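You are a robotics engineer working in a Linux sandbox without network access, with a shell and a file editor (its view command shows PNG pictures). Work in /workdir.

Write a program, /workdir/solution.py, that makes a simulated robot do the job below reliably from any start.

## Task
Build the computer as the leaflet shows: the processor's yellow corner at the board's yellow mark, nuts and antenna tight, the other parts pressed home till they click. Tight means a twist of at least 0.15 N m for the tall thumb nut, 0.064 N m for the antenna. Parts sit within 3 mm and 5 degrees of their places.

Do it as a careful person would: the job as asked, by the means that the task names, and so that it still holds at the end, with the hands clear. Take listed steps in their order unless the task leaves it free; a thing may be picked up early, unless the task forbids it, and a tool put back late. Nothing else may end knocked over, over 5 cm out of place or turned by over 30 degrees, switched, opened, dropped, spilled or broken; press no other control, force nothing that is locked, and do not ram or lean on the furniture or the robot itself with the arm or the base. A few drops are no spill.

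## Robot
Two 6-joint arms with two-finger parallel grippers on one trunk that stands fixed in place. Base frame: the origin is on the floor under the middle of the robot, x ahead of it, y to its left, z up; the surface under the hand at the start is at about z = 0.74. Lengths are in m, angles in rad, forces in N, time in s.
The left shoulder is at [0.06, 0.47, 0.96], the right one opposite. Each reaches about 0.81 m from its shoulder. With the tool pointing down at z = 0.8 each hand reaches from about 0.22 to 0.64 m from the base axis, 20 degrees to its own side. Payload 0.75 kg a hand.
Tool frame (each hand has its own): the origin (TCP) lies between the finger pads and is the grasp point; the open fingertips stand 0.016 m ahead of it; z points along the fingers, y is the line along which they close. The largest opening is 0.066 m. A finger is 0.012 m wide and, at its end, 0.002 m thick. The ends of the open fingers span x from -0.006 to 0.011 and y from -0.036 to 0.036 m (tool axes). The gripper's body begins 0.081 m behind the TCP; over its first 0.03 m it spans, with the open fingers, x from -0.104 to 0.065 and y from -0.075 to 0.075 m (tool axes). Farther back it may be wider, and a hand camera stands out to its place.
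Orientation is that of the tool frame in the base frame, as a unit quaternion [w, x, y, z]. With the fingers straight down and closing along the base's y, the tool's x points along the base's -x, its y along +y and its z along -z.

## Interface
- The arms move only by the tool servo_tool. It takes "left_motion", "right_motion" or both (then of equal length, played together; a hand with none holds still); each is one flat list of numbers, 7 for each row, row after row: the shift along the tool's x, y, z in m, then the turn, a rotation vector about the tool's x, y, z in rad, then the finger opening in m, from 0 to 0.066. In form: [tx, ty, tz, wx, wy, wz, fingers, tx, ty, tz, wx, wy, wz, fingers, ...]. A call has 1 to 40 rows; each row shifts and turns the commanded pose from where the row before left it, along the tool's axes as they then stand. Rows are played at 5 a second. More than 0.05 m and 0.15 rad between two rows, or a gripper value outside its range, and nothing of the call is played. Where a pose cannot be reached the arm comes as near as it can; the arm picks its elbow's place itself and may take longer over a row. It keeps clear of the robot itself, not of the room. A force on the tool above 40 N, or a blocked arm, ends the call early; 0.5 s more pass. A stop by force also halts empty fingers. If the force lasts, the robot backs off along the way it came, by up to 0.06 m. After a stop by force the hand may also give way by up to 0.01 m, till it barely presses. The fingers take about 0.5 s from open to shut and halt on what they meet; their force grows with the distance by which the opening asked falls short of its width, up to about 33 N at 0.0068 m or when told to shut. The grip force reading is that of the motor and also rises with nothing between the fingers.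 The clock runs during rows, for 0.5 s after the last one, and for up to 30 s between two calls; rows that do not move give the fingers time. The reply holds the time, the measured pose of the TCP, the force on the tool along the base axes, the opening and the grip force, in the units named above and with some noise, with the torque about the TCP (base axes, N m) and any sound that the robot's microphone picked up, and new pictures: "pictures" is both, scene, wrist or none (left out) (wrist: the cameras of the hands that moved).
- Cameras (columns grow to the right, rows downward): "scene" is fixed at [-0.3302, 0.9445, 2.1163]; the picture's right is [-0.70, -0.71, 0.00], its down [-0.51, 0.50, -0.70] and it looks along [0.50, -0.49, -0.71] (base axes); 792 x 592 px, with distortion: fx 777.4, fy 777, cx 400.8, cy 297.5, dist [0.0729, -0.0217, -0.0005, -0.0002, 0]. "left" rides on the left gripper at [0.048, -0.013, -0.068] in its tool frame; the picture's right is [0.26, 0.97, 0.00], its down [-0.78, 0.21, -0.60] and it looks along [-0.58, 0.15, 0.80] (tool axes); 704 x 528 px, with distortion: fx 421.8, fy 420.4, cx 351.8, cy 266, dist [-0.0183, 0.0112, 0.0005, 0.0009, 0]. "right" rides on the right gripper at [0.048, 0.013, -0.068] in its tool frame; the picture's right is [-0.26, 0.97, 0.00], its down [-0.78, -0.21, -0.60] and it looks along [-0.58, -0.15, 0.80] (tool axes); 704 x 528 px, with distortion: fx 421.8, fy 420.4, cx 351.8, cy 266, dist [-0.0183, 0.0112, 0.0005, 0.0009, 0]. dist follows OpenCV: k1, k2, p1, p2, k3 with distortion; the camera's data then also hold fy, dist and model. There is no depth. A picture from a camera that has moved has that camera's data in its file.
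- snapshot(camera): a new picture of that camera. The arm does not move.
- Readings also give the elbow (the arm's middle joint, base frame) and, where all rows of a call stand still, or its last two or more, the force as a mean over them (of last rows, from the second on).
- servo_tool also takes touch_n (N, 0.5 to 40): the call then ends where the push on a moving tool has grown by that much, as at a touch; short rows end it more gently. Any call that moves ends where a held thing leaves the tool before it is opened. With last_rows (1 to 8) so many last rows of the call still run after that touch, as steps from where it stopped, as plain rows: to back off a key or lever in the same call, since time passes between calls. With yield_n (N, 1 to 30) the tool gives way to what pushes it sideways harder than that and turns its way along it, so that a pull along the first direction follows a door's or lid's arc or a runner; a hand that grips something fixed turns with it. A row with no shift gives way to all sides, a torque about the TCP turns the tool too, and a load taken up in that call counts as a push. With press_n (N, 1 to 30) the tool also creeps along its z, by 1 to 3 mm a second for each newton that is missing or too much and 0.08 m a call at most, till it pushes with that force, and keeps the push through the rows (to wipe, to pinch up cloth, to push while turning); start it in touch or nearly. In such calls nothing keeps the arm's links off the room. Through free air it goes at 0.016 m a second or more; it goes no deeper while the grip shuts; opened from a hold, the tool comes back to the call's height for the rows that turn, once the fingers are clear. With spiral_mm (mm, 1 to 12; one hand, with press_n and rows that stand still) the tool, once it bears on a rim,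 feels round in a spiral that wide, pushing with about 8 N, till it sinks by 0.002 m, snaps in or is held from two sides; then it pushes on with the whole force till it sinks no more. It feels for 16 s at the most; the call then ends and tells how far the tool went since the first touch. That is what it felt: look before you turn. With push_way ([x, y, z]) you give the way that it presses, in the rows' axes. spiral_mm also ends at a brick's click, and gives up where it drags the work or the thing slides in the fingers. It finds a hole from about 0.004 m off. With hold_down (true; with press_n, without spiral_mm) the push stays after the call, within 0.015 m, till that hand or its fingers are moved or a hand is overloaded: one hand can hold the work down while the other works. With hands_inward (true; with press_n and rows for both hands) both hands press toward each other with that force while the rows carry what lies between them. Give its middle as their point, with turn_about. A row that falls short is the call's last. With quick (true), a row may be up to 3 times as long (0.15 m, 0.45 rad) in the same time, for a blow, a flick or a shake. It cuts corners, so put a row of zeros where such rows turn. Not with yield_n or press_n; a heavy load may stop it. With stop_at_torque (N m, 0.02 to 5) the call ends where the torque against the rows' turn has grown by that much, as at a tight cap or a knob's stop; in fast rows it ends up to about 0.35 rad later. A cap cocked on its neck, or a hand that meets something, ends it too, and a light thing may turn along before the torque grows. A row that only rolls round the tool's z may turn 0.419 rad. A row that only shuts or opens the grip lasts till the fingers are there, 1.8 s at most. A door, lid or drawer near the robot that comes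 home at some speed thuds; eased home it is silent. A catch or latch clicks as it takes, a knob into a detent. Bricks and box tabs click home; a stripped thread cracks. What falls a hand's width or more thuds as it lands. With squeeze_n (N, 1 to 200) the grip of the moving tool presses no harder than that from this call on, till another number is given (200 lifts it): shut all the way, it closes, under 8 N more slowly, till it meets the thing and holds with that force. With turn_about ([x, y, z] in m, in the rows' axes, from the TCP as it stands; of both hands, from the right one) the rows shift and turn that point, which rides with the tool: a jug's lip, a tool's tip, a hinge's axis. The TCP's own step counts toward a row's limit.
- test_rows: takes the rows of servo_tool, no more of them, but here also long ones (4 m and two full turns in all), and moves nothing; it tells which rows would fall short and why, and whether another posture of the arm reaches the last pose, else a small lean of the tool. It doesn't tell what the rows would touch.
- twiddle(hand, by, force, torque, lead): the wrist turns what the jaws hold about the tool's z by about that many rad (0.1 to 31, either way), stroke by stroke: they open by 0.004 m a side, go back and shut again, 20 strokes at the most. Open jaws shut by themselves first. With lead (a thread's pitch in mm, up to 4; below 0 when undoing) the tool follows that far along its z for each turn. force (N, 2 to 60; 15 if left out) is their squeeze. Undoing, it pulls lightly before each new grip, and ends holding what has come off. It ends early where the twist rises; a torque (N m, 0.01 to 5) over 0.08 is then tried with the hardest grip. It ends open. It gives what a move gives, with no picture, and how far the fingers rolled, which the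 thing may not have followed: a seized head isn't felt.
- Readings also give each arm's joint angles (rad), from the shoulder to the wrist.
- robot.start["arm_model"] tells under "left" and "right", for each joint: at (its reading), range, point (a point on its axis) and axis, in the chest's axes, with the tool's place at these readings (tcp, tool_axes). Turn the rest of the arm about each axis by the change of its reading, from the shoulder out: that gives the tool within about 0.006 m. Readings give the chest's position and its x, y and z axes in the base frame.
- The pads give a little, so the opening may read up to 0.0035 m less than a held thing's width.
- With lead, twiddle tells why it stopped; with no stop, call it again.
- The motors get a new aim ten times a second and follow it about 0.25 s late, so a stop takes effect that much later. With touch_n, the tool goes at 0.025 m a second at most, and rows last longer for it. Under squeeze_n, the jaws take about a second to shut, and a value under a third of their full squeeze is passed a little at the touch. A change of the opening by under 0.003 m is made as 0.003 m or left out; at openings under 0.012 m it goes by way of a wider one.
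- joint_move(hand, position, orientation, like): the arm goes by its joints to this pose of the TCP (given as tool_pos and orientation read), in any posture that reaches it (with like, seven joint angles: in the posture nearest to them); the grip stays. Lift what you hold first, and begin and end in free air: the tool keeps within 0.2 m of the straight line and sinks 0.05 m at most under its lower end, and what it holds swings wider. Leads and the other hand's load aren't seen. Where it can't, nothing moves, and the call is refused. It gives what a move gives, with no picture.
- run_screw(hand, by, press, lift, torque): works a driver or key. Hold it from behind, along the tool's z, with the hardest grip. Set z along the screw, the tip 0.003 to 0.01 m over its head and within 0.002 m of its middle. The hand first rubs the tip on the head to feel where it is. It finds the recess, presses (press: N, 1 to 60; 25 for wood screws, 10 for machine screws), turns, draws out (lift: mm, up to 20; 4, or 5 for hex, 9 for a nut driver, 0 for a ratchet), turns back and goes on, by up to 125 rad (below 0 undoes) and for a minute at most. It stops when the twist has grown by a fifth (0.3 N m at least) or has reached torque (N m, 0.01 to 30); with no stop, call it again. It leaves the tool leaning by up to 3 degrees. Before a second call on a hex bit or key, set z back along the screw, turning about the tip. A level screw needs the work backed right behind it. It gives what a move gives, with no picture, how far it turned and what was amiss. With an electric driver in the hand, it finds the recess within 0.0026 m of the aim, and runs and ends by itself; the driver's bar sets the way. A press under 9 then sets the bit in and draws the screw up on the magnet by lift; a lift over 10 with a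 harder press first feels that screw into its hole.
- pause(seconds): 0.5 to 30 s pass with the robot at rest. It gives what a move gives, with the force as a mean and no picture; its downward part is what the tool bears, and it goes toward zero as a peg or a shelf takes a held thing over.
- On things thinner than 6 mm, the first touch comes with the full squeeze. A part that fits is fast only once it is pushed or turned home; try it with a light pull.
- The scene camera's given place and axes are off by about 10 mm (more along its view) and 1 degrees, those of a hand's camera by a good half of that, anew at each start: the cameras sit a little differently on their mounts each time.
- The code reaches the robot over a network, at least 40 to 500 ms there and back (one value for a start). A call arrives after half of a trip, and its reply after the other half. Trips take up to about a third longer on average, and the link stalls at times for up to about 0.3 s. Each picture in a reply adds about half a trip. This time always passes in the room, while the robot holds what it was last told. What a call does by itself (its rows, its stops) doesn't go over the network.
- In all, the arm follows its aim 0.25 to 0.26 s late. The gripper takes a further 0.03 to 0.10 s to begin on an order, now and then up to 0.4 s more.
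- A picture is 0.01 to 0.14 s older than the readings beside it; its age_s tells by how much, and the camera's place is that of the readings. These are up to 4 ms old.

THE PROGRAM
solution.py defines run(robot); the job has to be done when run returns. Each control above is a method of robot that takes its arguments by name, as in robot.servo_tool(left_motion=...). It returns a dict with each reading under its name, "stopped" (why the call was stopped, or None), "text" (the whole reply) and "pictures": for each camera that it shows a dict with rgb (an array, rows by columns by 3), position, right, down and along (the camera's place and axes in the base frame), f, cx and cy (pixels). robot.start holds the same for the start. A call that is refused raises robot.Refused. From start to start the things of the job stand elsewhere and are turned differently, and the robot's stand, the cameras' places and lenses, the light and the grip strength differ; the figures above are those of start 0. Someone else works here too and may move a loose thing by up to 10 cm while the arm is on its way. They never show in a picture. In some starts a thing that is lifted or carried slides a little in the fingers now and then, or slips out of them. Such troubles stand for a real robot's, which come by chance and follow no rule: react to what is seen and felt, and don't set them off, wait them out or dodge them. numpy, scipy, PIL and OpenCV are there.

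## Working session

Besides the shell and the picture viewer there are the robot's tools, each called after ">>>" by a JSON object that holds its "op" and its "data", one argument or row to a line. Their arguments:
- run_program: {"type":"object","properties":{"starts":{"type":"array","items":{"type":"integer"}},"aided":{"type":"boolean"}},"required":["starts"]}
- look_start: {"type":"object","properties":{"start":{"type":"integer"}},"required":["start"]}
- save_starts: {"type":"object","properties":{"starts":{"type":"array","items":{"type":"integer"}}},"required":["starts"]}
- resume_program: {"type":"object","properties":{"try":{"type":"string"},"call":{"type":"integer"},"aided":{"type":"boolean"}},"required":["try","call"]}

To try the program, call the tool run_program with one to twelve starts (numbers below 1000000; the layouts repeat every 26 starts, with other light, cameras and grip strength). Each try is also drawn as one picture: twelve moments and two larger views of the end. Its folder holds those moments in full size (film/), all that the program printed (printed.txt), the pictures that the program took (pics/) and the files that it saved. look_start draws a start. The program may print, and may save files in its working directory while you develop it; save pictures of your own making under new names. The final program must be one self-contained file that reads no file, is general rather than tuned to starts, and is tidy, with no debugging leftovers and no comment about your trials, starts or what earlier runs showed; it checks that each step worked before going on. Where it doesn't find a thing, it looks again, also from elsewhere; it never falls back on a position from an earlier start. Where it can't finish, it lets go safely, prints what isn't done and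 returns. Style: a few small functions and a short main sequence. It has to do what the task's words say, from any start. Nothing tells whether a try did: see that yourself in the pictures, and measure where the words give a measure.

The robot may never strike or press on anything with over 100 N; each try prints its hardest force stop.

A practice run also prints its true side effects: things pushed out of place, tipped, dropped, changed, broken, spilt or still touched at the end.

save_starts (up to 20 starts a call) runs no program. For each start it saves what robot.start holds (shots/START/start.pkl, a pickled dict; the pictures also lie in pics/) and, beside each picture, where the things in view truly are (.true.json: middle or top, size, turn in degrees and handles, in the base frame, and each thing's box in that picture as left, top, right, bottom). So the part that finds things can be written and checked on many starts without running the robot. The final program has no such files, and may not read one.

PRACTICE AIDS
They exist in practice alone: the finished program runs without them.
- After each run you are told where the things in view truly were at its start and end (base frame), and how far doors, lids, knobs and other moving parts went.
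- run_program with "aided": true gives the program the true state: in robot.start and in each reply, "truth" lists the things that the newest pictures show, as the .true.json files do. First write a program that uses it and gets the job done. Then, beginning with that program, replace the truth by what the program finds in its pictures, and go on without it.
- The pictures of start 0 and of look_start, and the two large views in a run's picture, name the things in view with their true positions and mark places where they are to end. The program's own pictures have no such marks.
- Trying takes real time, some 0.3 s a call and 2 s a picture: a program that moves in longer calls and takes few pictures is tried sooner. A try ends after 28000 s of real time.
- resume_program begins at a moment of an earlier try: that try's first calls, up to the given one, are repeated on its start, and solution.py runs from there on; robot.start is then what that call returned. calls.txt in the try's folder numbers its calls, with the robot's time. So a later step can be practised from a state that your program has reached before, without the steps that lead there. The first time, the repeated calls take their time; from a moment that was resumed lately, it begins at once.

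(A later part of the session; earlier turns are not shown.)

>>> {"op": "run_program", "data": {
  "starts": [327,328,329,330,331,332,333,334],
  "aided": true
}}

```text
start 327: the program ran to its end; ended at 505 s after 263 calls; force stops 5, the hardest at 55 N; side effects: none; picture: runs/062_start327/film.png
truly, at the start (base frame, m): processor middle [0.649, 0.233, 0.759], turned -113.0 degrees; cooler middle [0.674, 0.324, 0.754], turned -98.0 degrees; tall thumb nut middle [0.508, 0.45, 0.76], turned -105.0 degrees; tall thumb nut middle [0.51, 0.407, 0.76], turned -53.0 degrees; cooler fan middle [0.743, 0.438, 0.748], turned -58.0 degrees; red memory stick middle [0.515, 0.284, 0.763], turned -87.0 degrees; white memory stick middle [0.513, 0.322, 0.763], turned -87.0 degrees; white memory stick middle [0.517, 0.246, 0.763], turned -87.0 degrees; red memory stick middle [0.519, 0.208, 0.763], turned -87.0 degrees; graphics card middle [0.734, -0.275, 0.782], turned -86.0 degrees; sound card middle [0.684, -0.278, 0.773], turned -86.0 degrees; teal drive middle [0.581, -0.222, 0.794], turned -79.0 degrees; teal drive middle [0.59, -0.269, 0.794], turned -79.0 degrees; purple heat sink middle [0.45, -0.284, 0.748], turned -101.0 degrees; yellow flash stick middle [0.351, -0.181, 0.77], turned -74.0 degrees; antenna middle [0.367, -0.239, 0.801], turned -74.0 degrees
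truly, at the end (base frame, m): 
DROPPED processor [645.3 235.7 829.4]
90 mishap I have lost the processor
DROPPED cooler [472.8  87.9 818.3]
166 mishap I have lost the cooler
188 mishap something has stopped the left hand
201 mishap something has stopped the left hand
215 mishap something has stopped the left hand
235 mishap the fingers do not get round the cooler
255 mishap the fingers do not get round the cooler
SKIP cooler the fingers do not get round the cooler
Stopped: the fingers do not get round the cooler
Not done: cooler, thumb nut, thumb nut, fan, white memory stick, white memory stick, red memory stick, red memory stick, drive, drive, flash stick, heat sink, antenna, graphics card, sound card
calls 263 pictures 51 clock 505.3 cpu 47

start 328: the program ran to its end; ended at 1346 s after 719 calls; force stops 3, the hardest at 40 N; side effects: none; picture: runs/062_start328/film.png
truly, at the start (base frame, m): processor middle [0.714, 0.256, 0.759], turned -68.0 degrees; cooler middle [0.696, 0.418, 0.754], turned -106.0 degrees; tall thumb nut middle [0.445, 0.539, 0.76], turned -90.0 degrees; tall thumb nut middle [0.379, 0.415, 0.76], turned -106.0 degrees; cooler fan middle [0.691, 0.538, 0.748], turned -54.0 degrees; red memory stick middle [0.49, 0.392, 0.763], turned -87.0 degrees; white memory stick middle [0.488, 0.43, 0.763], turned -87.0 degrees; white memory stick middle [0.492, 0.354, 0.763], turned -87.0 degrees; red memory stick middle [0.494, 0.316, 0.763], turned -87.0 degrees; graphics card middle [0.665, -0.224, 0.782], turned -92.0 degrees; sound card middle [0.615, -0.222, 0.773], turned -92.0 degrees; teal drive middle [0.5, -0.106, 0.794], turned -94.0 degrees; teal drive middle [0.497, -0.154, 0.794], turned -94.0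 degrees; purple heat sink middle [0.429, -0.245, 0.748], turned -121.0 degrees; yellow flash stick middle [0.349, -0.09, 0.77], turned -127.0 degrees; antenna middle [0.313, -0.138, 0.801], turned -127.0 degrees
truly, at the end (base frame, m): cooler middle [0.432, 0.147, 0.783], turned -90.0 degrees; tall thumb nut middle [0.386, 0.146, 0.793], turned 61.0 degrees; tall thumb nut middle [0.478, 0.147, 0.793], turned -107.0 degrees; cooler fan middle [0.432, 0.147, 0.805], turned -179.0 degrees; red memory stick middle [0.493, 0.413, 0.763], turned -89.0 degrees; white memory stick middle [0.492, 0.451, 0.763], turned -89.0 degrees; white memory stick middle [0.494, 0.375, 0.763], turned -89.0 degrees; red memory stick middle [0.496, 0.337, 0.763], turned -89.0 degrees; graphics card middle [0.665, -0.224, 0.782], turned -92.0 degrees; sound card middle [0.615, -0.222, 0.773], turned -92.0 degrees; teal drive middle [0.5, -0.106, 0.794], turned -94.0 degrees; teal drive middle [0.497, -0.154, 0.794], turned -94.0 degrees; purple heat sink middle [0.429, -0.245, 0.748], turned -121.0 degrees; yellow flash stick middle [0.349, -0.09, 0.77], turned -127.0 degrees; antenna middle [0.313, -0.138, 0.801], turned -127.0 degrees; memory holder middle [0.494, 0.395, 0.75], turned -89.0 degrees
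DROPPED processor [440.8 152.9 842. ]
95 mishap I have lost the processor
127 mishap the fingers have missed the processor
DROPPED cooler [556.  229.9 817.7]
200 mishap I have lost the cooler
DROPPED thumb nut [439.  352.9 864.2]
288 mishap I have lost the thumb nut
DROPPED thumb nut [443.6 246.  856.3]
447 mishap I have lost the thumb nut
479 mishap the fingers do not get round the thumb nut
498 mishap the fingers do not get round the thumb nut
DROPPED fan [692.6 550.7 833.2]
660 mishap I have lost the fan
Not done: white memory stick, white memory stick, red memory stick, red memory stick, drive, drive, flash stick, heat sink, antenna, graphics card, sound card
calls 719 pictures 143 clock 1345.8 cpu 120

start 329: the program ran to its end; ended at 1200 s after 604 calls; force stops 0; side effects: none; picture: runs/062_start329/film.png
truly, at the start (base frame, m): processor middle [0.567, 0.31, 0.759], turned -113.0 degrees; cooler middle [0.77, 0.352, 0.754], turned -75.0 degrees; tall thumb nut middle [0.495, 0.499, 0.76], turned -104.0 degrees; tall thumb nut middle [0.601, 0.446, 0.76], turned -93.0 degrees; cooler fan middle [0.659, 0.387, 0.748], turned -83.0 degrees; red memory stick middle [0.368, 0.349, 0.763], turned -64.0 degrees; white memory stick middle [0.352, 0.383, 0.763], turned -64.0 degrees; white memory stick middle [0.385, 0.315, 0.763], turned -64.0 degrees; red memory stick middle [0.401, 0.28, 0.763], turned -64.0 degrees; graphics card middle [0.661, -0.257, 0.782], turned -89.0 degrees; sound card middle [0.611, -0.258, 0.773], turned -89.0 degrees; teal drive middle [0.524, -0.132, 0.794], turned -90.0 degrees; teal drive middle [0.524, -0.18, 0.794], turned -90.0 degrees; purple heat sink middle [0.378, -0.304, 0.748], turned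 -125.0 degrees; yellow flash stick middle [0.299, -0.091, 0.77], turned -67.0 degrees; antenna middle [0.322, -0.146, 0.801], turned -67.0 degrees
truly, at the end (base frame, m): cooler middle [0.44, 0.098, 0.783], turned -89.0 degrees; tall thumb nut middle [0.487, 0.098, 0.793], turned 73.0 degrees; tall thumb nut middle [0.395, 0.097, 0.793], turned 148.0 degrees; cooler fan middle [0.44, 0.098, 0.805], turned -179.0 degrees; red memory stick middle [0.368, 0.349, 0.763], turned -64.0 degrees; white memory stick middle [0.352, 0.383, 0.763], turned -64.0 degrees; white memory stick middle [0.385, 0.315, 0.763], turned -64.0 degrees; red memory stick middle [0.401, 0.28, 0.763], turned -64.0 degrees; graphics card middle [0.661, -0.257, 0.782], turned -89.0 degrees; sound card middle [0.611, -0.258, 0.773], turned -89.0 degrees; teal drive middle [0.524, -0.132, 0.794], turned -90.0 degrees; teal drive middle [0.524, -0.18, 0.794], turned -90.0 degrees; purple heat sink middle [0.378, -0.304, 0.748], turned -125.0 degrees; yellow flash stick middle [0.293, -0.128, 0.77], turned -55.0 degrees; antenna middle [0.327, -0.177, 0.801], turned -55.0 degrees; memory holder middle [0.377, 0.332, 0.75], turned -64.0 degrees
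DROPPED processor [549.6 259.5 837.9]
103 mishap I have lost the processor
DROPPED cooler [713.8 276.4 808.4]
175 mishap I have lost the cooler
DROPPED thumb nut [528.3 415.  826.8]
252 mishap I have lost the thumb nut
DROPPED thumb nut [599.7 453.2 854.3]
397 mishap I have lost the thumb nut
DROPPED fan [658.9 396.3 869.9]
539 mishap I have lost the fan
Not done: white memory stick, white memory stick, red memory stick, red memory stick, drive, drive, flash stick, heat sink, antenna, graphics card, sound card
calls 604 pictures 116 clock 1200.1 cpu 96

start 330: the program ran to its end; ended at 1062 s after 607 calls; force stops 5, the hardest at 48 N; side effects: none; picture: runs/062_start330/film.png
truly, at the start (base frame, m): processor middle [0.662, 0.287, 0.759], turned -95.0 degrees; cooler middle [0.718, 0.366, 0.754], turned -89.0 degrees; tall thumb nut middle [0.64, 0.497, 0.76], turned -106.0 degrees; tall thumb nut middle [0.625, 0.448, 0.76], turned -69.0 degrees; cooler fan middle [0.743, 0.471, 0.748], turned -93.0 degrees; red memory stick middle [0.501, 0.343, 0.763], turned -101.0 degrees; white memory stick middle [0.508, 0.38, 0.763], turned -101.0 degrees; white memory stick middle [0.493, 0.305, 0.763], turned -101.0 degrees; red memory stick middle [0.486, 0.268, 0.763], turned -101.0 degrees; graphics card middle [0.698, -0.23, 0.782], turned -97.0 degrees; sound card middle [0.649, -0.224, 0.773], turned -97.0 degrees; teal drive middle [0.545, -0.155, 0.794], turned -86.0 degrees; teal drive middle [0.548, -0.203, 0.794], turned -86.0 degrees; purple heat sink middle [0.442, -0.197, 0.748], turned -69.0 degrees; yellow flash stick middle [0.368, -0.112, 0.77], turned -109.0 degrees; antenna middle [0.348, -0.169, 0.801], turned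 -109.0 degrees
truly, at the end (base frame, m): cooler middle [0.443, 0.093, 0.783], turned -89.0 degrees; tall thumb nut middle [0.59, 0.301, 0.76], turned -67.0 degrees; tall thumb nut middle [0.398, 0.094, 0.793], turned -147.0 degrees; cooler fan middle [0.443, 0.093, 0.805], turned 180.0 degrees; red memory stick middle [0.49, 0.347, 0.763], turned -98.0 degrees; white memory stick middle [0.497, 0.383, 0.763], turned -99.0 degrees; white memory stick middle [0.484, 0.308, 0.763], turned -99.0 degrees; red memory stick middle [0.48, 0.271, 0.763], turned -99.0 degrees; graphics card middle [0.698, -0.23, 0.782], turned -97.0 degrees; sound card middle [0.649, -0.224, 0.773], turned -97.0 degrees; teal drive middle [0.545, -0.155, 0.794], turned -86.0 degrees; teal drive middle [0.548, -0.203, 0.794], turned -86.0 degrees; purple heat sink middle [0.442, -0.197, 0.748], turned -69.0 degrees; yellow flash stick middle [0.367, -0.125, 0.77], turned -108.0 degrees; antenna middle [0.348, -0.182, 0.801], turned -109.0 degrees; memory holder middle [0.488, 0.327, 0.75], turned -99.0 degrees
DROPPED processor [608.8 209.9 834.9]
109 mishap I have lost the processor
DROPPED cooler [609.2 205.9 815.9]
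186 mishap I have lost the cooler
DROPPED thumb nut [584.4 235.8 814.5]
260 mishap I have lost the thumb nut
288 mishap the fingers do not get round the thumb nut
301 mishap something has stopped the left hand
319 mishap the fingers do not get round the thumb nut
327 mishap I have lost the thumb nut
349 mishap something has stopped the left hand
SKIP thumb nut something has stopped the left hand
DROPPED thumb nut [536.7 229.  851.6]
379 mishap I have lost the thumb nut
DROPPED fan [725.5 407.5 826.1]
527 mishap I have lost the fan
Not done: thumb nut, white memory stick, white memory stick, red memory stick, red memory stick, drive, drive, flash stick, heat sink, antenna, graphics card, sound card
calls 607 pictures 118 clock 1062.2 cpu 102

start 331: the program ran to its end; ended at 1242 s after 621 calls; force stops 0; side effects: none; picture: runs/062_start331/film.png
truly, at the start (base frame, m): processor middle [0.607, 0.332, 0.759], turned -111.0 degrees; cooler middle [0.661, 0.44, 0.754], turned -94.0 degrees; tall thumb nut middle [0.447, 0.55, 0.76], turned -80.0 degrees; tall thumb nut middle [0.499, 0.495, 0.76], turned -82.0 degrees; cooler fan middle [0.641, 0.554, 0.748], turned -74.0 degrees; red memory stick middle [0.45, 0.37, 0.763], turned -89.0 degrees; white memory stick middle [0.449, 0.408, 0.763], turned -89.0 degrees; white memory stick middle [0.451, 0.332, 0.763], turned -89.0 degrees; red memory stick middle [0.452, 0.294, 0.763], turned -89.0 degrees; graphics card middle [0.653, -0.232, 0.782], turned -86.0 degrees; sound card middle [0.604, -0.236, 0.773], turned -86.0 degrees; teal drive middle [0.503, -0.093, 0.794], turned -86.0 degrees; teal drive middle [0.507, -0.141, 0.794], turned -86.0 degrees; purple heat sink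 middle [0.516, -0.226, 0.748], turned -111.0 degrees; yellow flash stick middle [0.351, -0.112, 0.77], turned -105.0 degrees; antenna middle [0.336, -0.17, 0.801], turned -105.0 degrees
truly, at the end (base frame, m): cooler middle [0.432, 0.146, 0.783], turned -89.0 degrees; tall thumb nut middle [0.387, 0.145, 0.793], turned 154.0 degrees; tall thumb nut middle [0.479, 0.146, 0.793], turned -58.0 degrees; cooler fan middle [0.432, 0.146, 0.805], turned -89.0 degrees; red memory stick middle [0.45, 0.37, 0.763], turned -89.0 degrees; white memory stick middle [0.449, 0.408, 0.763], turned -89.0 degrees; white memory stick middle [0.451, 0.332, 0.763], turned -89.0 degrees; red memory stick middle [0.452, 0.294, 0.763], turned -89.0 degrees; graphics card middle [0.653, -0.232, 0.782], turned -86.0 degrees; sound card middle [0.604, -0.236, 0.773], turned -86.0 degrees; teal drive middle [0.503, -0.093, 0.794], turned -86.0 degrees; teal drive middle [0.507, -0.141, 0.794], turned -86.0 degrees; purple heat sink middle [0.516, -0.226, 0.748], turned -111.0 degrees; yellow flash stick middle [0.351, -0.112, 0.77], turned -105.0 degrees; antenna middle [0.336, -0.17, 0.801], turned -105.0 degrees; memory holder middle [0.45, 0.351, 0.75], turned -89.0 degrees
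DROPPED processor [533.1 220.5 833.8]
96 mishap I have lost the processor
DROPPED cooler [626.  338.1 819.1]
174 mishap I have lost the cooler
DROPPED thumb nut [508.9 202.3 818.9]
255 mishap I have lost the thumb nut
DROPPED thumb nut [474.1 462.6 866.7]
399 mishap I have lost the thumb nut
DROPPED fan [541.2 243.5 872.4]
554 mishap I have lost the fan
Not done: white memory stick, white memory stick, red memory stick, red memory stick, drive, drive, flash stick, heat sink, antenna, graphics card, sound card
calls 621 pictures 114 clock 1241.4 cpu 99

start 332: the program ran to its end; ended at 1363 s after 696 calls; force stops 0; side effects: none; picture: runs/062_start332/film.png
truly, at the start (base frame, m): processor middle [0.631, 0.266, 0.759], turned -94.0 degrees; cooler middle [0.771, 0.284, 0.754], turned -107.0 degrees; tall thumb nut middle [0.632, 0.364, 0.76], turned -114.0 degrees; tall thumb nut middle [0.629, 0.417, 0.76], turned -55.0 degrees; cooler fan middle [0.751, 0.48, 0.748], turned -114.0 degrees; red memory stick middle [0.434, 0.326, 0.763], turned -85.0 degrees; white memory stick middle [0.431, 0.364, 0.763], turned -85.0 degrees; white memory stick middle [0.437, 0.288, 0.763], turned -85.0 degrees; red memory stick middle [0.44, 0.251, 0.763], turned -85.0 degrees; graphics card middle [0.653, -0.215, 0.782], turned -88.0 degrees; sound card middle [0.603, -0.216, 0.773], turned -88.0 degrees; teal drive middle [0.493, -0.167, 0.794], turned -83.0 degrees; teal drive middle [0.499, -0.215, 0.794], turned -83.0 degrees; purple heat sink middle [0.519, -0.328, 0.748], turned -85.0 degrees; yellow flash stick middle [0.353, -0.078, 0.77], turned -120.0 degrees; antenna middle [0.323, -0.129, 0.801], turned -120.0 degrees
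truly, at the end (base frame, m): cooler middle [0.446, 0.096, 0.783], turned -93.0 degrees; tall thumb nut middle [0.493, 0.093, 0.793], turned 107.0 degrees; tall thumb nut middle [0.401, 0.098, 0.793], turned -135.0 degrees; cooler fan middle [0.446, 0.096, 0.805], turned -93.0 degrees; red memory stick middle [0.436, 0.325, 0.763], turned -85.0 degrees; white memory stick middle [0.433, 0.363, 0.763], turned -85.0 degrees; white memory stick middle [0.439, 0.287, 0.763], turned -85.0 degrees; red memory stick middle [0.442, 0.249, 0.763], turned -85.0 degrees; graphics card middle [0.653, -0.215, 0.782], turned -88.0 degrees; sound card middle [0.603, -0.216, 0.773], turned -88.0 degrees; teal drive middle [0.493, -0.167, 0.794], turned -83.0 degrees; teal drive middle [0.499, -0.215, 0.794], turned -83.0 degrees; purple heat sink middle [0.519, -0.328, 0.748], turned -85.0 degrees; yellow flash stick middle [0.358, -0.12, 0.77], turned -133.0 degrees; antenna middle [0.317, -0.164, 0.801], turned -134.0 degrees; memory holder middle [0.437, 0.306, 0.75], turned -85.0 degrees
DROPPED processor [547.1 168.5 831.2]
114 mishap I have lost the processor
171 mishap I have lost the cooler
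DROPPED cooler [494.3 117.7 814.5]
218 mishap I have lost the cooler
DROPPED thumb nut [613.7 299.4 810.4]
291 mishap I have lost the thumb nut
DROPPED thumb nut [475.1 154.4 852.9]
488 mishap I have lost the thumb nut
DROPPED fan [619.9 226.4 870. ]
631 mishap I have lost the fan
Not done: white memory stick, white memory stick, red memory stick, red memory stick, drive, drive, flash stick, heat sink, antenna, graphics card, sound card
calls 696 pictures 127 clock 1362.7 cpu 112

start 333: the program ran to its end; ended at 1324 s after 682 calls; force stops 0; side effects: none; picture: runs/062_start333/film.png
truly, at the start (base frame, m): processor middle [0.665, 0.265, 0.759], turned -84.0 degrees; cooler middle [0.674, 0.372, 0.754], turned -83.0 degrees; tall thumb nut middle [0.559, 0.486, 0.76], turned -98.0 degrees; tall thumb nut middle [0.505, 0.489, 0.76], turned -115.0 degrees; cooler fan middle [0.639, 0.462, 0.748], turned -53.0 degrees; red memory stick middle [0.487, 0.34, 0.763], turned -99.0 degrees; white memory stick middle [0.493, 0.378, 0.763], turned -99.0 degrees; white memory stick middle [0.482, 0.303, 0.763], turned -99.0 degrees; red memory stick middle [0.476, 0.265, 0.763], turned -99.0 degrees; graphics card middle [0.676, -0.203, 0.782], turned -87.0 degrees; sound card middle [0.626, -0.206, 0.773], turned -87.0 degrees; teal drive middle [0.519, -0.163, 0.794], turned -86.0 degrees; teal drive middle [0.522, -0.21, 0.794], turned -86.0 degrees; purple heat sink middle [0.497, -0.307, 0.748], turned -62.0 degrees; yellow flash stick middle [0.373, -0.218, 0.77], turned -73.0 degrees; antenna middle [0.391, -0.275, 0.801], turned -73.0 degrees
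truly, at the end (base frame, m): cooler middle [0.441, 0.099, 0.783], turned -88.0 degrees; tall thumb nut middle [0.487, 0.099, 0.793], turned 128.0 degrees; tall thumb nut middle [0.395, 0.096, 0.793], turned -151.0 degrees; cooler fan middle [0.441, 0.099, 0.805], turned -87.0 degrees; red memory stick middle [0.488, 0.34, 0.763], turned -99.0 degrees; white memory stick middle [0.494, 0.378, 0.763], turned -99.0 degrees; white memory stick middle [0.481, 0.303, 0.763], turned -99.0 degrees; red memory stick middle [0.476, 0.265, 0.763], turned -99.0 degrees; graphics card middle [0.676, -0.203, 0.782], turned -87.0 degrees; sound card middle [0.626, -0.206, 0.773], turned -87.0 degrees; teal drive middle [0.519, -0.163, 0.794], turned -86.0 degrees; teal drive middle [0.522, -0.21, 0.794], turned -86.0 degrees; purple heat sink middle [0.497, -0.307, 0.748], turned -62.0 degrees; yellow flash stick middle [0.373, -0.218, 0.77], turned -73.0 degrees; antenna middle [0.391, -0.275, 0.801], turned -73.0 degrees; antenna holder middle [0.382, -0.247, 0.751], turned -73.0 degrees
DROPPED processor [664.7 261.9 810.2]
83 mishap I have lost the processor
116 mishap a finger has landed on the processor's lid
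DROPPED cooler [558.8 182.5 819. ]
182 mishap I have lost the cooler
DROPPED thumb nut [571.9 337.  821.5]
252 mishap I have lost the thumb nut
394 mishap the fingers have slipped off the thumb nut
DROPPED thumb nut [513.1 331.3 866.6]
467 mishap I have lost the thumb nut
DROPPED fan [554.6 212.6 870.9]
615 mishap I have lost the fan
Not done: white memory stick, white memory stick, red memory stick, red memory stick, drive, drive, flash stick, heat sink, antenna, graphics card, sound card
calls 682 pictures 118 clock 1324.2 cpu 104

start 334: the program ran to its end; ended at 1226 s after 627 calls; force stops 12, the hardest at 64 N; side effects: none; picture: runs/062_start334/film.png
truly, at the start (base frame, m): processor middle [0.71, 0.331, 0.759], turned -108.0 degrees; cooler middle [0.663, 0.423, 0.754], turned -87.0 degrees; tall thumb nut middle [0.574, 0.395, 0.76], turned -112.0 degrees; tall thumb nut middle [0.558, 0.442, 0.76], turned -125.0 degrees; cooler fan middle [0.747, 0.512, 0.748], turned -117.0 degrees; red memory stick middle [0.419, 0.388, 0.763], turned -88.0 degrees; white memory stick middle [0.418, 0.426, 0.763], turned -88.0 degrees; white memory stick middle [0.421, 0.35, 0.763], turned -88.0 degrees; red memory stick middle [0.422, 0.312, 0.763], turned -88.0 degrees; graphics card middle [0.682, -0.178, 0.782], turned -105.0 degrees; sound card middle [0.635, -0.165, 0.773], turned -105.0 degrees; teal drive middle [0.523, -0.123, 0.794], turned -99.0 degrees; teal drive middle [0.515, -0.171, 0.794], turned -99.0 degrees; purple heat sink middle [0.457, -0.258, 0.748], turned -103.0 degrees; yellow flash stick middle [0.327, -0.058, 0.77], turned -105.0 degrees; antenna middle [0.312, -0.116, 0.801], turned -105.0 degrees
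truly, at the end (base frame, m): cooler middle [0.446, 0.132, 0.783], turned -93.0 degrees; tall thumb nut middle [0.492, 0.129, 0.793], turned -91.0 degrees; tall thumb nut middle [0.482, 0.282, 0.749], turned -93.0 degrees; cooler fan middle [0.446, 0.132, 0.805], turned 85.0 degrees; red memory stick middle [0.422, 0.388, 0.763], turned -86.0 degrees; white memory stick middle [0.42, 0.426, 0.763], turned -86.0 degrees; white memory stick middle [0.425, 0.35, 0.763], turned -86.0 degrees; red memory stick middle [0.427, 0.312, 0.763], turned -86.0 degrees; graphics card middle [0.682, -0.178, 0.782], turned -105.0 degrees; sound card middle [0.635, -0.165, 0.773], turned -105.0 degrees; teal drive middle [0.523, -0.123, 0.794], turned -99.0 degrees; teal drive middle [0.515, -0.171, 0.794], turned -99.0 degrees; purple heat sink middle [0.457, -0.258, 0.748], turned -103.0 degrees; yellow flash stick middle [0.326, -0.074, 0.77], turned -104.0 degrees; antenna middle [0.312, -0.133, 0.801], turned -104.0 degrees; memory holder middle [0.424, 0.369, 0.75], turned -86.0 degrees
DROPPED processor [669.1 276.7 833.4]
105 mishap I have lost the processor
DROPPED cooler [553.6 225.5 825.7]
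186 mishap I have lost the cooler
DROPPED thumb nut [561.5 321.  814.5]
259 mishap I have lost the thumb nut
DROPPED thumb nut [507.9 283.6 854.4]
435 mishap I have lost the thumb nut
464 mishap the fingers do not get round the thumb nut
484 mishap the fingers do not get round the thumb nut
503 mishap the fingers do not get round the thumb nut
521 mishap the fingers do not get round the thumb nut
534 mishap something has stopped the left hand
SKIP thumb nut something has stopped the left hand
DROPPED fan [748.5 504.6 838.5]
565 mishap I have lost the fan
Not done: thumb nut, white memory stick, white memory stick, red memory stick, red memory stick, drive, drive, flash stick, heat sink, antenna, graphics card, sound card
calls 627 pictures 121 clock 1226.1 cpu 109
```

```bash
cd /workdir && cat dev/say.sh dev/ims.py; f(){ awk -v a="$2" -v b="$3" '/== kept/{k=$3} k>=a && k<b' runs/062_start$1/say.txt | grep -v "\. fit\|recognise\|travel" | cut -c1-230; }; echo 327; f 327 166 256; echo 330; f 330 260 350;  echo 334; f 334 435 535
```

```text
# say.sh RUN START FROM TO [width] : the log between two calls
d=$(ls -d /workdir/runs/$(printf %03d $((10#$1)))_start${2}* | head -1)
awk -v a=${3:-0} -v b=${4:-99999} '{ if ($2=="fit") n=$3; else if ($1==">"||$1=="!") n=$2; else if ($2=="#") n=$3; else if ($3=="#") n=$4; else if ($2=="kept") n=$3; if (n+0>=a && n+0<=b) print }' $d/say.txt | cut -c1-${5:-170}
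"ims.py run n1 n2 ... : tiles the last fit overlay of each call"
import sys,glob,cv2,numpy as np
d=glob.glob('/workdir/runs/%03d_start%s'%(int(sys.argv[1].split(':')[0]),(sys.argv[1]+':*').split(':')[1]))[0];ims=[]
for a in sys.argv[2:]:
    n,*w=a.split(':');f=sorted(glob.glob(f'{d}/f{int(n):04d}_*{w[0] if w else ""}*.jpg'));ims.append(cv2.imread(f[-1]))
c=min(len(ims),2 if len(ims)==4 else 3);H=max(i.shape[0] for i in ims);W=max(i.shape[1] for i in ims);S=np.zeros((H*((len(ims)+c-1)//c),W*c,3),np.uint8)
for k,i in enumerate(ims): S[k//c*H:k//c*H+i.shape[0],k%c*W:k%c*W+i.shape[1]]=i
cv2.imwrite('/workdir/dev/s.png',S if c<3 else cv2.resize(S,None,fx=.66,fy=.66,interpolation=cv2.INTER_AREA))
327
== kept 166 mishap  t 328.6
   . found cooler nothing
   . found cooler nothing
   . found cooler [ 520.7  148.5  767.7  -69.2 -165.9    0.7] 180 true z 0 [ 0.6 -0.6 -0.3] 180
   . turn over 12.4073 [515.5 154.5 755.7  47.1 112.1 -27.4] width 0.056 to [360.  432.3 792.6 -54.3 -54.3 -77.6] 70.0 [360.  440.  804.6 -97.5 -97.5 -45.5]
  ! 188 servo_tool {} stopped in row 5 (left hand): the force on the tool passed its limit at 40 N (the readings are from after the stop); the commanded pose is now the measured one []
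188 mishap something has stopped the left hand
== kept 188 mishap  t 383.3
   . turn over 12.552 [515.5 154.4 756.2  47.4 112.5 -26.7] width 0.056 to [360.  432.5 792.6 -54.3 -54.3 -77.6] 70.0 [360.  440.  804.6 -97.5 -97.5 -45.5]
  ! 201 servo_tool {} stopped in row 6 (left hand): the force on the tool passed its limit at 40 N (the readings are from after the stop); the commanded pose is now the measured one []
201 mishap something has stopped the left hand
== kept 201 mishap  t 403.2
   . turn over 12.0995 [516.  152.9 755.7  48.2 112.2 -27.9] width 0.056 to [360.  432.5 792.6 -54.3 -54.3 -77.6] 70.0 [360.  440.  804.5 -97.5 -97.5 -45.5]
  ! 215 servo_tool {} stopped in row 6 (left hand): the force on the tool passed its limit at 40 N (the readings are from after the stop); the commanded pose is now the measured one []
215 mishap something has stopped the left hand
== kept 215 mishap  t 424.6
   . turn over 15.118 [523.8 144.8 759.   60.2 139.3 -16. ] width 0.056 to [360.  431.4 795.7 -76.6 -76.6 -64.3] 100.0 [360.  440.  799.2 -97.5 -97.5 -45.5]
   . at grip [-5.9  0.5 -3.6 -0.4 -0.7  0.6]
235 mishap the fingers do not get round the cooler
== kept 235 mishap  t 456.1
   . turn over 11.7973 [523.7 141.8 754.9  49.4 111.8 -29. ] width 0.056 to [360.  432.5 792.6 -54.3 -54.3 -77.6] 70.0 [360.  440.  804.5 -97.5 -97.5 -45.5]
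  ! 250 servo_tool {} stopped in row 3 (left hand): the force on the tool passed its limit at 40 N (the readings are from after the stop); the commanded pose is now the measured one []
  ! 254 servo_tool {} stopped in row 2 (left hand): the force on the tool passed its limit at 55 N (the readings are from after the stop); the commanded pose is now the measured one []
   . at grip [-26.    2.5  -3.6  -0.3  -2.9   3.8]
255 mishap the fingers do not get round the cooler
== kept 255 mishap  t 488.0
SKIP cooler the fingers do not get round the cooler
Stopped: the fingers do not get round the cooler
Not done: cooler, thumb nut, thumb nut, fan, white memory stick, white memory stick, red memory stick, red memory stick, drive, drive, flash stick, heat sink, antenna, graphics card, sound card
calls 263 pictures 51 clock 505.3 cpu 47
330
== kept 260 mishap  t 430.5
   . found thumb nut [613.7 299.8 756.1 -67.4 -70.5  71.7] 89  
   . found thumb nut [ 586.7  296.2  784.5 -146.2 -104.8   -2.3] 179  
   . found thumb nut [589.4 299.5 780.6 110.3 141.7  -0.1] 180  
   . turn over 15.1403 [ 586.1  298.   758.  -173.8  -21.7  -30.7] width 0.0209 to [ 340.   317.4  757.1 -100.    -0.     0. ] 100.0 [340.  340.  756.6 -90.7  90.7  52.4]
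  ! 287 servo_tool {} stopped in row 2 (left hand): the force on the tool passed its limit at 41 N (the readings are from after the stop); the commanded pose is now the measured one []
   . at grip [ 8.   3.7 -8.8 -0.7  1.1  0.8]
288 mishap the fingers do not get round the thumb nut
== kept 288 mishap  t 485.5
   . turn over 11.6256 [ 583.4  295.1  754.7 -150.7  -42.2  -62.4] width 0.0209 to [340.  316.8 745.7 -74.5   9.8  12.8] 75.0 [340.  340.  759.3 -90.7  90.7  52.4]
  ! 301 servo_tool {} stopped in row 4 (left hand): the force on the tool passed its limit at 40 N (the readings are from after the stop); the commanded pose is now the measured one []
301 mishap something has stopped the left hand
== kept 301 mishap  t 505.6
   . turn over 12.3823 [ 586.   294.   755.9 -144.1  -61.4  -53.7] width 0.0208 to [340.  316.6 745.8 -78.   20.9  24.9] 80.0 [340.  340.  756.5 -90.7  90.7  52.4]
  ! 314 servo_tool {} stopped in row 3 (left hand): the force on the tool passed its limit at 48 N (the readings are from after the stop); the commanded pose is now the measured one []
  ! 318 servo_tool {} stopped in row 2 (left hand): the force on the tool passed its limit at 48 N (the readings are from after the stop); the commanded pose is now the measured one []
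   . at grip [ 17.8   8.8 -11.1  -1.7   1.5   0.5]
319 mishap the fingers do not get round the thumb nut
== kept 319 mishap  t 529.6
   . turn over 10.72 [584.1 293.  757.5 -47.1 111.2  27.1] width 0.0208 to [349.4 356.4 745.6 -51.6 -89.4 147.4] 70.0 [ 340.   340.   761.5   66.7 -115.6   31.1]
327 mishap I have lost the thumb nut
== kept 327 mishap  t 546.9
   . found thumb nut [ 610.8  292.2  757.4 -114.2   -6.6   98.8] 94  
   . found thumb nut [589.2 300.9 781.2 171.7  50.2   0.3] 179  
   . found thumb nut [ 589.   298.5  780.6 -169.5  -59.9   -1.3] 179  
   . turn over 10.9925 [584.2 292.2 757.5 -55.7 109.4  32.1] width 0.0209 to [349.4 356.2 745.6  73.5  30.4 -90.1] 70.0 [ 340.   340.   761.6   66.7 -115.6   31.1]
  ! 349 servo_tool {} stopped in row 6 (left hand): the force on the tool passed its limit at 40 N (the readings are from after the stop); the commanded pose is now the measured one []
349 mishap something has stopped the left hand
== kept 349 mishap  t 592.7
SKIP thumb nut something has stopped the left hand
   . ===== thumb nut
   . plan [ -1.7   0.   44.4   0.  -10.    0. ] -60.0 [-0.05  0.83  1.22  0.02  0.91  0.01] [-0.83  0.6   1.54 -0.04  0.82  0.31]
   . at grip [-2.6  1.3 -1.3 -0.4 -0.3 -0.4]
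shut # 372 p [625.2 446.4 785.4] lag [-1.  5. -0.  8.  4. -6.] F [-5.1  0.6  4.2] gap 19.8
shut # 373 p [625.1 446.4 785.5] lag [-1.  5. -1.  8.  3. -6.] F [-5.6  0.6  3.2] gap 19.8
haul # 374 p [622.5 446.5 791.2] lag [ -1. -35.  -6.   3.   2.  -1.] F [ 6.8  0.  -5.8] gap 19.8
haul # 375 p [623.8 446.1 797.5] lag [ -1. -33. -10.   7.   1.  -2.] F [ 8.9 -0.2 -5.6] gap 19.8
haul # 376 p [624.  446.  806.4] lag [ -2. -35. -16.  10.   8.  -5.] F [-1.1  0.3 -7.3] gap 19.8
haul # 377 p [624.4 445.9 822.1] lag [ -2. -34. -17.  14.   4.  -7.] F [-2.3 -1.3 -6.5] gap 19.8
334
== kept 435 mishap  t 876.4
   . found thumb nut [497.3 277.5 751.  -62.7 -67.   91.9] 80 true z -8 [-3.8 -9.1  5.6] 82
   . found thumb nut [501.5 281.3 749.2  21.4 -81.3   2.4] 84 true z -8 [ 0.4 -6.2  2.3] 82
   . found thumb nut [501.  278.2 748.1 -19.7 -81.4  44.7] 81 true z -8 [-0.2 -8.5  2.2] 82
   . plan [  4.3  -7.5  39.6  61.8 -35.7 107.1] -90.0 [-0.67  0.67  1.73  0.69  0.83  1.94] [-1.2   0.77  1.64  1.14  1.26 -2.32]
  ! 459 servo_tool {} stopped in row 2 (left hand): the force on the tool passed its limit at 42 N (the readings are from after the stop); the commanded pose is now the measured one []
  ! 462 servo_tool {} stopped in row 3 (left hand): the force on the tool passed its limit at 44 N (the readings are from after the stop); the commanded pose is now the measured one []
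   . at grip [  7.3  -1.8 -11.2  -0.4   1.   -0.6]
464 mishap the fingers do not get round the thumb nut
== kept 464 mishap  t 937.6
  ! 466 servo_tool {} stopped in row 1 (left hand): the force on the tool passed its limit at 58 N (the readings are from after the stop); the commanded pose is now the measured one []
   . plan [  4.3  -7.5  39.6  61.8 -35.7 107.1] -90.0 [-0.67  0.68  1.73  0.71  0.84  1.93] [-1.2   0.77  1.64  1.14  1.26 -2.32]
  ! 479 servo_tool {} stopped in row 3 (left hand): the force on the tool passed its limit at 40 N (the readings are from after the stop); the commanded pose is now the measured one []
  ! 481 servo_tool {} stopped in row 3 (left hand): the force on the tool passed its limit at 40 N (the readings are from after the stop); the commanded pose is now the measured one []
  ! 484 servo_tool {} stopped in row 3 (left hand): the force on the tool passed its limit at 40 N (the readings are from after the stop); the commanded pose is now the measured one []
   . at grip [ 6.7 -2.9 -8.5 -0.1  0.8 -0.4]
484 mishap the fingers do not get round the thumb nut
== kept 484 mishap  t 965.4
   . plan [  4.5  -7.8  38.8  66.8 -38.6 104.8] 120.0 [-0.65  0.7   1.66  0.58  0.91  2.06] [-0.38  0.81  1.63 -1.14  1.32  2.48]
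  ! 499 servo_tool {} stopped in row 2 (left hand): the force on the tool passed its limit at 40 N (the readings are from after the stop); the commanded pose is now the measured one []
   . at grip [ 5.9 -2.6 -6.5 -0.3  0.7 -0.3]
503 mishap the fingers do not get round the thumb nut
== kept 503 mishap  t 992.7
  ! 505 servo_tool {} stopped in row 1 (left hand): the force on the tool passed its limit at 62 N (the readings are from after the stop); the commanded pose is now the measured one []
   . plan [  4.1  -7.1  40.3  56.8 -32.8 109.1] -120.0 [-0.7   0.68  1.77  0.84  0.82  1.8 ] [-1.14  0.56  2.05  1.61  0.82 -2.41]
  ! 517 servo_tool {} stopped in row 2 (left hand): the force on the tool passed its limit at 41 N (the readings are from after the stop); the commanded pose is now the measured one []
  ! 520 servo_tool {} stopped in row 2 (left hand): the force on the tool passed its limit at 40 N (the readings are from after the stop); the commanded pose is now the measured one []
   . at grip [ 8.  -4.1 -6.4  0.   0.7 -0.2]
521 mishap the fingers do not get round the thumb nut
== kept 521 mishap  t 1017.6
   . plan [  2.9  -5.   42.8  36.5 -21.  115.6] -90.0 [-0.8   0.71  1.96  1.45  0.84  1.17] [-1.06  0.61  1.67  0.77  1.   -1.98]
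  ! 534 servo_tool {} stopped in row 3 (left hand): the force on the tool passed its limit at 40 N (the readings are from after the stop); the commanded pose is now the measured one []
534 mishap something has stopped the left hand
== kept 534 mishap  t 1037.0
SKIP thumb nut something has stopped the left hand
   . ===== fan
   . plan [  0.    9.9  22.5 -35.2 -35.2 -84.9] 0.0 [ 0.19  1.11  0.93 -0.83  0.61  1.33] [-0.45  0.57  1.84 -1.17  0.74  2.11]
   . at grip [-2.1  0.6 -0.6 -0.1 -0.2  0.3]
shut # 558 p [741.6 509.2 764.8] lag [ 1.  4. -1.  1.  1.  7.] F [0.1 0.5 3.2] gap 55.0
shut # 559 p [741.7 509.2 764.8] lag [ 1.  4. -1.  1.  2.  7.] F [-0.2  0.6  3.2] gap 55.0
haul # 560 p [740.3 509.7 770.7] lag [  0. -34.  -1.   2.   6.   5.] F [17.   3.  -8.9] gap 55.0
haul # 561 p [740.3 508.8 773.6] lag [ -1. -38.  -6.   5.   4.   5.] F [ 1.1 -0.3 -6.5] gap 55.0
haul # 562 p [743.  510.  790.7] lag [ -2. -37.   0.   5.   6.   5.] F [21.7  5.3 -7.3] gap 55.0
haul # 563 p [742.1 509.9 802.7] lag [ -3. -31.  -9.  13.  15.  -6.] F [18.7  3.4 -7.9] gap 55.0
```

```bash
cd /workdir && bash dev/say.sh 62 327 167 188 | grep -v "recognise\|rack\|holder\|stand" | tail -32; ls runs/062_start327 | grep "f01[78]" | tr '\n' ' '; ls runs/062_start330 | grep "f02[678].*nut" | tr '\n' ' ';  ls runs/062_start334 | grep "f04[456].*nut" | tr '\n' ' '
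```

```text
   . left travel [0.368 0.133 0.962] spare 0.007 1
   . fit 178 left board 0.86 900 u 1.2 [ 0.7 -0.1  0.6 -0.  -0.1  0.1]
   . fit 178 left thumb nut 0.0 0 u 0.0 [0. 0. 0. 0. 0. 0.]
   . fit 178 left thumb nut 0.0 0 u 0.0 [0. 0. 0. 0. 0. 0.]
   . fit 178 left fan 0.0 0 u 0.0 [0. 0. 0. 0. 0. 0.]
   . fit 178 left heat sink 0.0 0 u 0.0 [0. 0. 0. 0. 0. 0.]
   . fit 178 left cooler 0.15 365 u 2.7 [ -2.3   2.2  -1.3  -2.    6.8 -13.5]
   . fit 178 left cooler 0.58 329 u 1.7 [-2.1  0.6  4.4  0.5  0.1  3.2]
   . fit 178 left cooler 0.17 490 u 3.6 [-0.9  5.6  8.6  7.   8.7 -3.1]
   . fit 178 left cooler 0.19 469 u 1.4 [ 0.3 -1.2  3.2  2.2  0.8 -4.2]
   . fit 178 left cooler 0.51 322 u 2.0 [ 2.1 -0.2 -0.3 -1.1  8.1  4.5]
   . fit 178 left cooler 0.23 586 u 3.4 [ 2.3  3.1  7.4  9.6 -4.8 -9.9]
   . fit 178 left cooler 0.21 394 u 2.3 [-0.  -4.3  0.8  0.2  3.  10.4]
   . fit 178 left cooler 0.07 285 u 1.6 [-2.   2.1  3.2  2.5  3.8 -4.1]
   . found cooler [ 520.7  148.5  767.7  -69.2 -165.9    0.7] 180 true z 0 [ 0.6 -0.6 -0.3] 180
   . left travel [0.406 0.108 0.923] spare 0.007 1
   . fit 180 left board 0.94 328 u 0.2 [-0.1 -0.  -0.1  0.   0.  -0. ]
   . fit 180 left thumb nut 0.34 24 u 0.1 [-0.  -0.  -0.  -0.  -0.  -0.2]
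   . fit 180 left thumb nut 0.07 19 u 0.0 [-0.  0.  0.  0.  0.  0.]
   . fit 180 left fan 0.81 71 u 0.8 [ 0.1 -0.7 -0.  -0.   0.  -0.1]
   . fit 180 left heat sink 0.0 0 u 0.0 [0. 0. 0. 0. 0. 0.]
   . fit 180 left cooler 0.69 400 u 0.7 [-0.7  0.4  0.8 -0.5 -0.6  0.3]
   . turn over 12.4073 [515.5 154.5 755.7  47.1 112.1 -27.4] width 0.056 to [360.  432.3 792.6 -54.3 -54.3 -77.6] 70.0 [360.  440.  804.6 -97.5 -97.5 -45.5]
   . left travel [0.516 0.154 0.809] spare 0.0007 1
   . fit 182 left cooler 0.73 322 u 1.3 [-1.4 -0.3 -0.9  0.2 -0.1  0.2]
   . fit 184 left cooler 0.57 900 u 1.5 [-0.  -0.3 -0.4 -0.7  0.5 -0.3]
   . fit 184 left cooler 0.56 900 u 0.3 [-0.  -0.3 -0.4 -0.7  0.5 -0.3]
  ! 188 servo_tool {} stopped in row 5 (left hand): the force on the tool passed its limit at 40 N (the readings are from after the stop); the commanded pose is now the m
188 mishap something has stopped the left hand
== kept 188 mishap  t 383.3
   . turn over 12.552 [515.5 154.4 756.2  47.4 112.5 -26.7] width 0.056 to [360.  432.5 792.6 -54.3 -54.3 -77.6] 70.0 [360.  440.  804.6 -97.5 -97.5 -45.5]
   . left travel [0.515 0.154 0.81 ] spare 0.0048 1
f0174_189_board.jpg f0174_190_processor_stand.jpg f0174_191_memory_rack.jpg f0174_192_drive_rack.jpg f0174_193_holder.jpg f0174_194_card_rack.jpg f0174_195_thumb_nut.jpg f0174_196_thumb_nut.jpg f0174_197_fan.jpg f0174_198_heat_sink.jpg f0174_199_cooler.jpg f0174_200_cooler.jpg f0174_201_cooler.jpg f0174_202_cooler.jpg f0174_203_cooler.jpg f0174_204_cooler.jpg f0174_205_cooler.jpg f0174_206_cooler.jpg f0176_207_board.jpg f0176_208_processor_stand.jpg f0176_209_memory_rack.jpg f0176_210_drive_rack.jpg f0176_211_holder.jpg f0176_212_card_rack.jpg f0176_213_thumb_nut.jpg f0176_214_thumb_nut.jpg f0176_215_fan.jpg f0176_216_heat_sink.jpg f0176_217_cooler.jpg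 f0176_218_cooler.jpg f0176_219_cooler.jpg f0176_220_cooler.jpg f0176_221_cooler.jpg f0176_222_cooler.jpg f0176_223_cooler.jpg f0176_224_cooler.jpg f0178_225_board.jpg f0178_226_processor_stand.jpg f0178_227_memory_rack.jpg f0178_228_drive_rack.jpg f0178_229_holder.jpg f0178_230_card_rack.jpg f0178_231_thumb_nut.jpg f0178_232_thumb_nut.jpg f0178_233_fan.jpg f0178_234_heat_sink.jpg f0178_235_cooler.jpg f0178_236_cooler.jpg f0178_237_cooler.jpg f0178_238_cooler.jpg f0178_239_cooler.jpg f0178_240_cooler.jpg f0178_241_cooler.jpg f0178_242_cooler.jpg f0180_243_board.jpg f0180_244_processor_stand.jpg f0180_245_memory_rack.jpg f0180_246_drive_rack.jpg f0180_247_holder.jpg f0180_248_card_rack.jpg f0180_249_thumb_nut.jpg f0180_250_thumb_nut.jpg f0180_251_fan.jpg f0180_252_heat_sink.jpg f0180_253_cooler.jpg f0182_254_cooler.jpg f0184_255_cooler.jpg f0184_256_cooler.jpg f0268_279_thumb_nut.jpg f0268_282_thumb_nut.jpg f0268_283_thumb_nut.jpg f0268_284_thumb_nut.jpg f0268_285_thumb_nut.jpg f0268_286_thumb_nut.jpg f0268_287_thumb_nut.jpg f0268_288_thumb_nut.jpg f0268_289_thumb_nut.jpg f0270_296_thumb_nut.jpg f0270_299_thumb_nut.jpg f0270_300_thumb_nut.jpg f0270_301_thumb_nut.jpg f0270_302_thumb_nut.jpg f0270_303_thumb_nut.jpg f0270_304_thumb_nut.jpg f0270_305_thumb_nut.jpg f0270_306_thumb_nut.jpg f0272_313_thumb_nut.jpg f0272_316_thumb_nut.jpg f0272_317_thumb_nut.jpg f0272_318_thumb_nut.jpg f0272_319_thumb_nut.jpg f0272_320_thumb_nut.jpg f0272_321_thumb_nut.jpg f0272_322_thumb_nut.jpg f0272_323_thumb_nut.jpg f0274_330_thumb_nut.jpg f0274_333_thumb_nut.jpg f0276_334_thumb_nut.jpg f0278_335_thumb_nut.jpg f0278_336_thumb_nut.jpg f0443_473_thumb_nut.jpg f0443_474_thumb_nut.jpg f0443_475_thumb_nut.jpg f0443_476_thumb_nut.jpg f0443_477_thumb_nut.jpg f0443_478_thumb_nut.jpg f0443_479_thumb_nut.jpg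 f0443_480_thumb_nut.jpg f0445_489_thumb_nut.jpg f0445_490_thumb_nut.jpg f0445_491_thumb_nut.jpg f0445_492_thumb_nut.jpg f0445_493_thumb_nut.jpg f0445_494_thumb_nut.jpg f0445_495_thumb_nut.jpg f0447_504_thumb_nut.jpg f0447_505_thumb_nut.jpg f0447_506_thumb_nut.jpg f0447_507_thumb_nut.jpg f0447_508_thumb_nut.jpg f0447_509_thumb_nut.jpg f0447_510_thumb_nut.jpg f0449_519_thumb_nut.jpg f0451_520_thumb_nut.jpg f0451_521_thumb_nut.jpg f0453_522_thumb_nut.jpg f0453_523_thumb_nut.jpg 
```

```bash
cd /workdir && python3 - <<'EOF'
import cv2,numpy as np,glob
fs=['327/f0176_217','327/f0180_253','327/f0184_256','330/f0274_333','330/f0278_336','334/f0453_523']
ims=[cv2.imread(glob.glob('runs/062_start'+f+'*')[0]) for f in fs]
cv2.imwrite('dev/s.png',cv2.resize(np.vstack([np.hstack(ims[:3]),np.hstack(ims[3:])]),None,fx=.66,fy=.66,interpolation=cv2.INTER_AREA))
EOF
cat dev/lg.py; python3 dev/lg.py 62:327 183 189 left | cut -c1-220; python3 dev/lg.py 62:334 453 467 left | cut -c1-220
```

```text
"lg.py run from to side"
import pickle,numpy as np,sys,glob
np.set_printoptions(precision=3,suppress=True,linewidth=200)
D=pickle.load(open(glob.glob('/workdir/runs/%03d_start%s'%(int(sys.argv[1].split(':')[0]),(sys.argv[1]+':*').split(':')[1]))[0]+'/log.pkl','rb'))['log'];s=sys.argv[4];k=int(s=='right')
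for l in D:
    if int(sys.argv[2])<=l['n']<=int(sys.argv[3]):
        r=l['r'];m=np.reshape(l['args'].get(s+'_motion',[]),(-1,7))
        print(l['n'],r['clock'],len(m),(np.linalg.norm(m[:8,:3],axis=1)*1e3).round().astype(int),l['q'][k],'F',r[s+'_ft_force'],'gap',r[s+'_finger_gap'],np.array(r[s+'_tool_pos'])*1e3,(r['stopped'] or '')[:20])
183 375.5 3 [8 8 8] [-0.518  0.713  1.921 -2.691  0.59   2.854] F [2.3, -1.7, 4.2] gap 0.0659 [518.1 153.1 789.3] 
184 376.4 1 [0] [-0.518  0.713  1.922 -2.693  0.59   2.854] F [1.9, -1.4, 4.1] gap 0.0659 [518.  153.3 789.1] 
185 378.2 3 [1 0 0] [-0.519  0.714  1.923 -2.712  0.59   2.883] F [3.9, -0.8, 4.3] gap 0.0659 [519.  154.7 788.4] 
186 379.6 3 [2 0 0] [-0.523  0.716  1.923 -2.712  0.585  2.88 ] F [-1.0, 0.4, 4.2] gap 0.0659 [517.3 153.  787. ] 
187 381.4 5 [5 6 6 6 6] [-0.526  0.758  1.89  -2.738  0.648  2.943] F [-11.8, 7.3, 25.7] gap 0.0659 [524.5 145.5 785.1] 
188 383.3 5 [6 6 6 6 6] [-0.525  0.76   1.887 -2.742  0.653  2.955] F [-1.3, 0.5, 2.5] gap 0.0658 [525.7 145.5 785.5] stopped in row 5 (le
189 384.9 4 [0 0 0 0] [-0.526  0.76   1.887 -2.744  0.653  2.955] F [-0.3, 0.5, 1.1] gap 0.0659 [525.9 145.4 785.7] 
453 922.2 1 [0] [-0.669  0.613  1.739  0.672  0.869  1.972] F [1.7, -1.8, 4.5] gap 0.0386 [465.5 270.4 784.3] 
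454 923.8 3 [2 0 0] [-0.673  0.62   1.739  0.684  0.87   1.962] F [-2.6, 3.7, 3.9] gap 0.0386 [465.1 270.4 782. ] 
455 925.4 3 [1 0 0] [-0.672  0.621  1.739  0.682  0.871  1.962] F [-4.6, 3.8, 3.8] gap 0.0386 [464.8 270.7 781.7] 
456 926.8 3 [1 0 0] [-0.673  0.622  1.736  0.677  0.879  1.974] F [-8.8, 6.9, 1.8] gap 0.0386 [464.2 271.1 781.6] 
457 928.1 3 [2 0 0] [-0.672  0.623  1.731  0.679  0.883  1.965] F [-8.4, 7.6, 3.0] gap 0.0386 [465.6 271.  782.8] 
458 929.7 4 [6 5 5 5] [-0.675  0.645  1.728  0.695  0.869  1.948] F [-16.4, 7.6, 25.2] gap 0.0363 [466.  269.8 774.3] 
459 930.8 3 [13  0  0] [-0.674  0.647  1.725  0.71   0.861  1.936] F [2.7, -1.3, 0.4] gap 0.0386 [469.6 269.1 774.7] stopped in row 2 (le
460 932.4 3 [17  0  0] [-0.674  0.648  1.727  0.707  0.856  1.936] F [-2.0, 1.2, 17.2] gap 0.0371 [469.  268.8 773.6] 
461 933.7 3 [13  0  0] [-0.673  0.648  1.727  0.707  0.851  1.934] F [-12.8, 7.1, 30.5] gap 0.0363 [469.3 268.4 773.1] 
462 934.9 3 [12  0  0] [-0.673  0.647  1.727  0.707  0.857  1.939] F [-5.0, 3.8, 4.5] gap 0.0378 [469.  269.1 773.9] stopped in row 3 (le
463 936.3 3 [15  0  0] [-0.673  0.647  1.728  0.707  0.85   1.937] F [-8.7, 4.5, 21.1] gap 0.0363 [469.4 268.4 773.4] 
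464 937.6 3 [13  0  0] [-0.674  0.648  1.727  0.709  0.851  1.925] F [-18.6, 9.2, 31.7] gap 0.0359 [469.3 268.2 773. ] 
465 939.2 4 [0 0 0 0] [-0.674  0.649  1.727  0.709  0.851  1.922] F [-17.7, 10.5, 33.1] gap 0.0355 [469.3 268.1 773. ] 
466 940.2 3 [0 0 0] [-0.668  0.644  1.726  0.712  0.864  1.925] F [-5.2, 3.5, 6.2] gap 0.0484 [470.5 272.3 775.7] stopped in row 1 (le
467 942.6 8 [8 8 8 8 8 8 8 8] [-0.668  0.533  1.725  0.661  0.95   2.005] F [1.0, -0.1, -6.6] gap 0.0491 [470.2 273.  824.8] 
```

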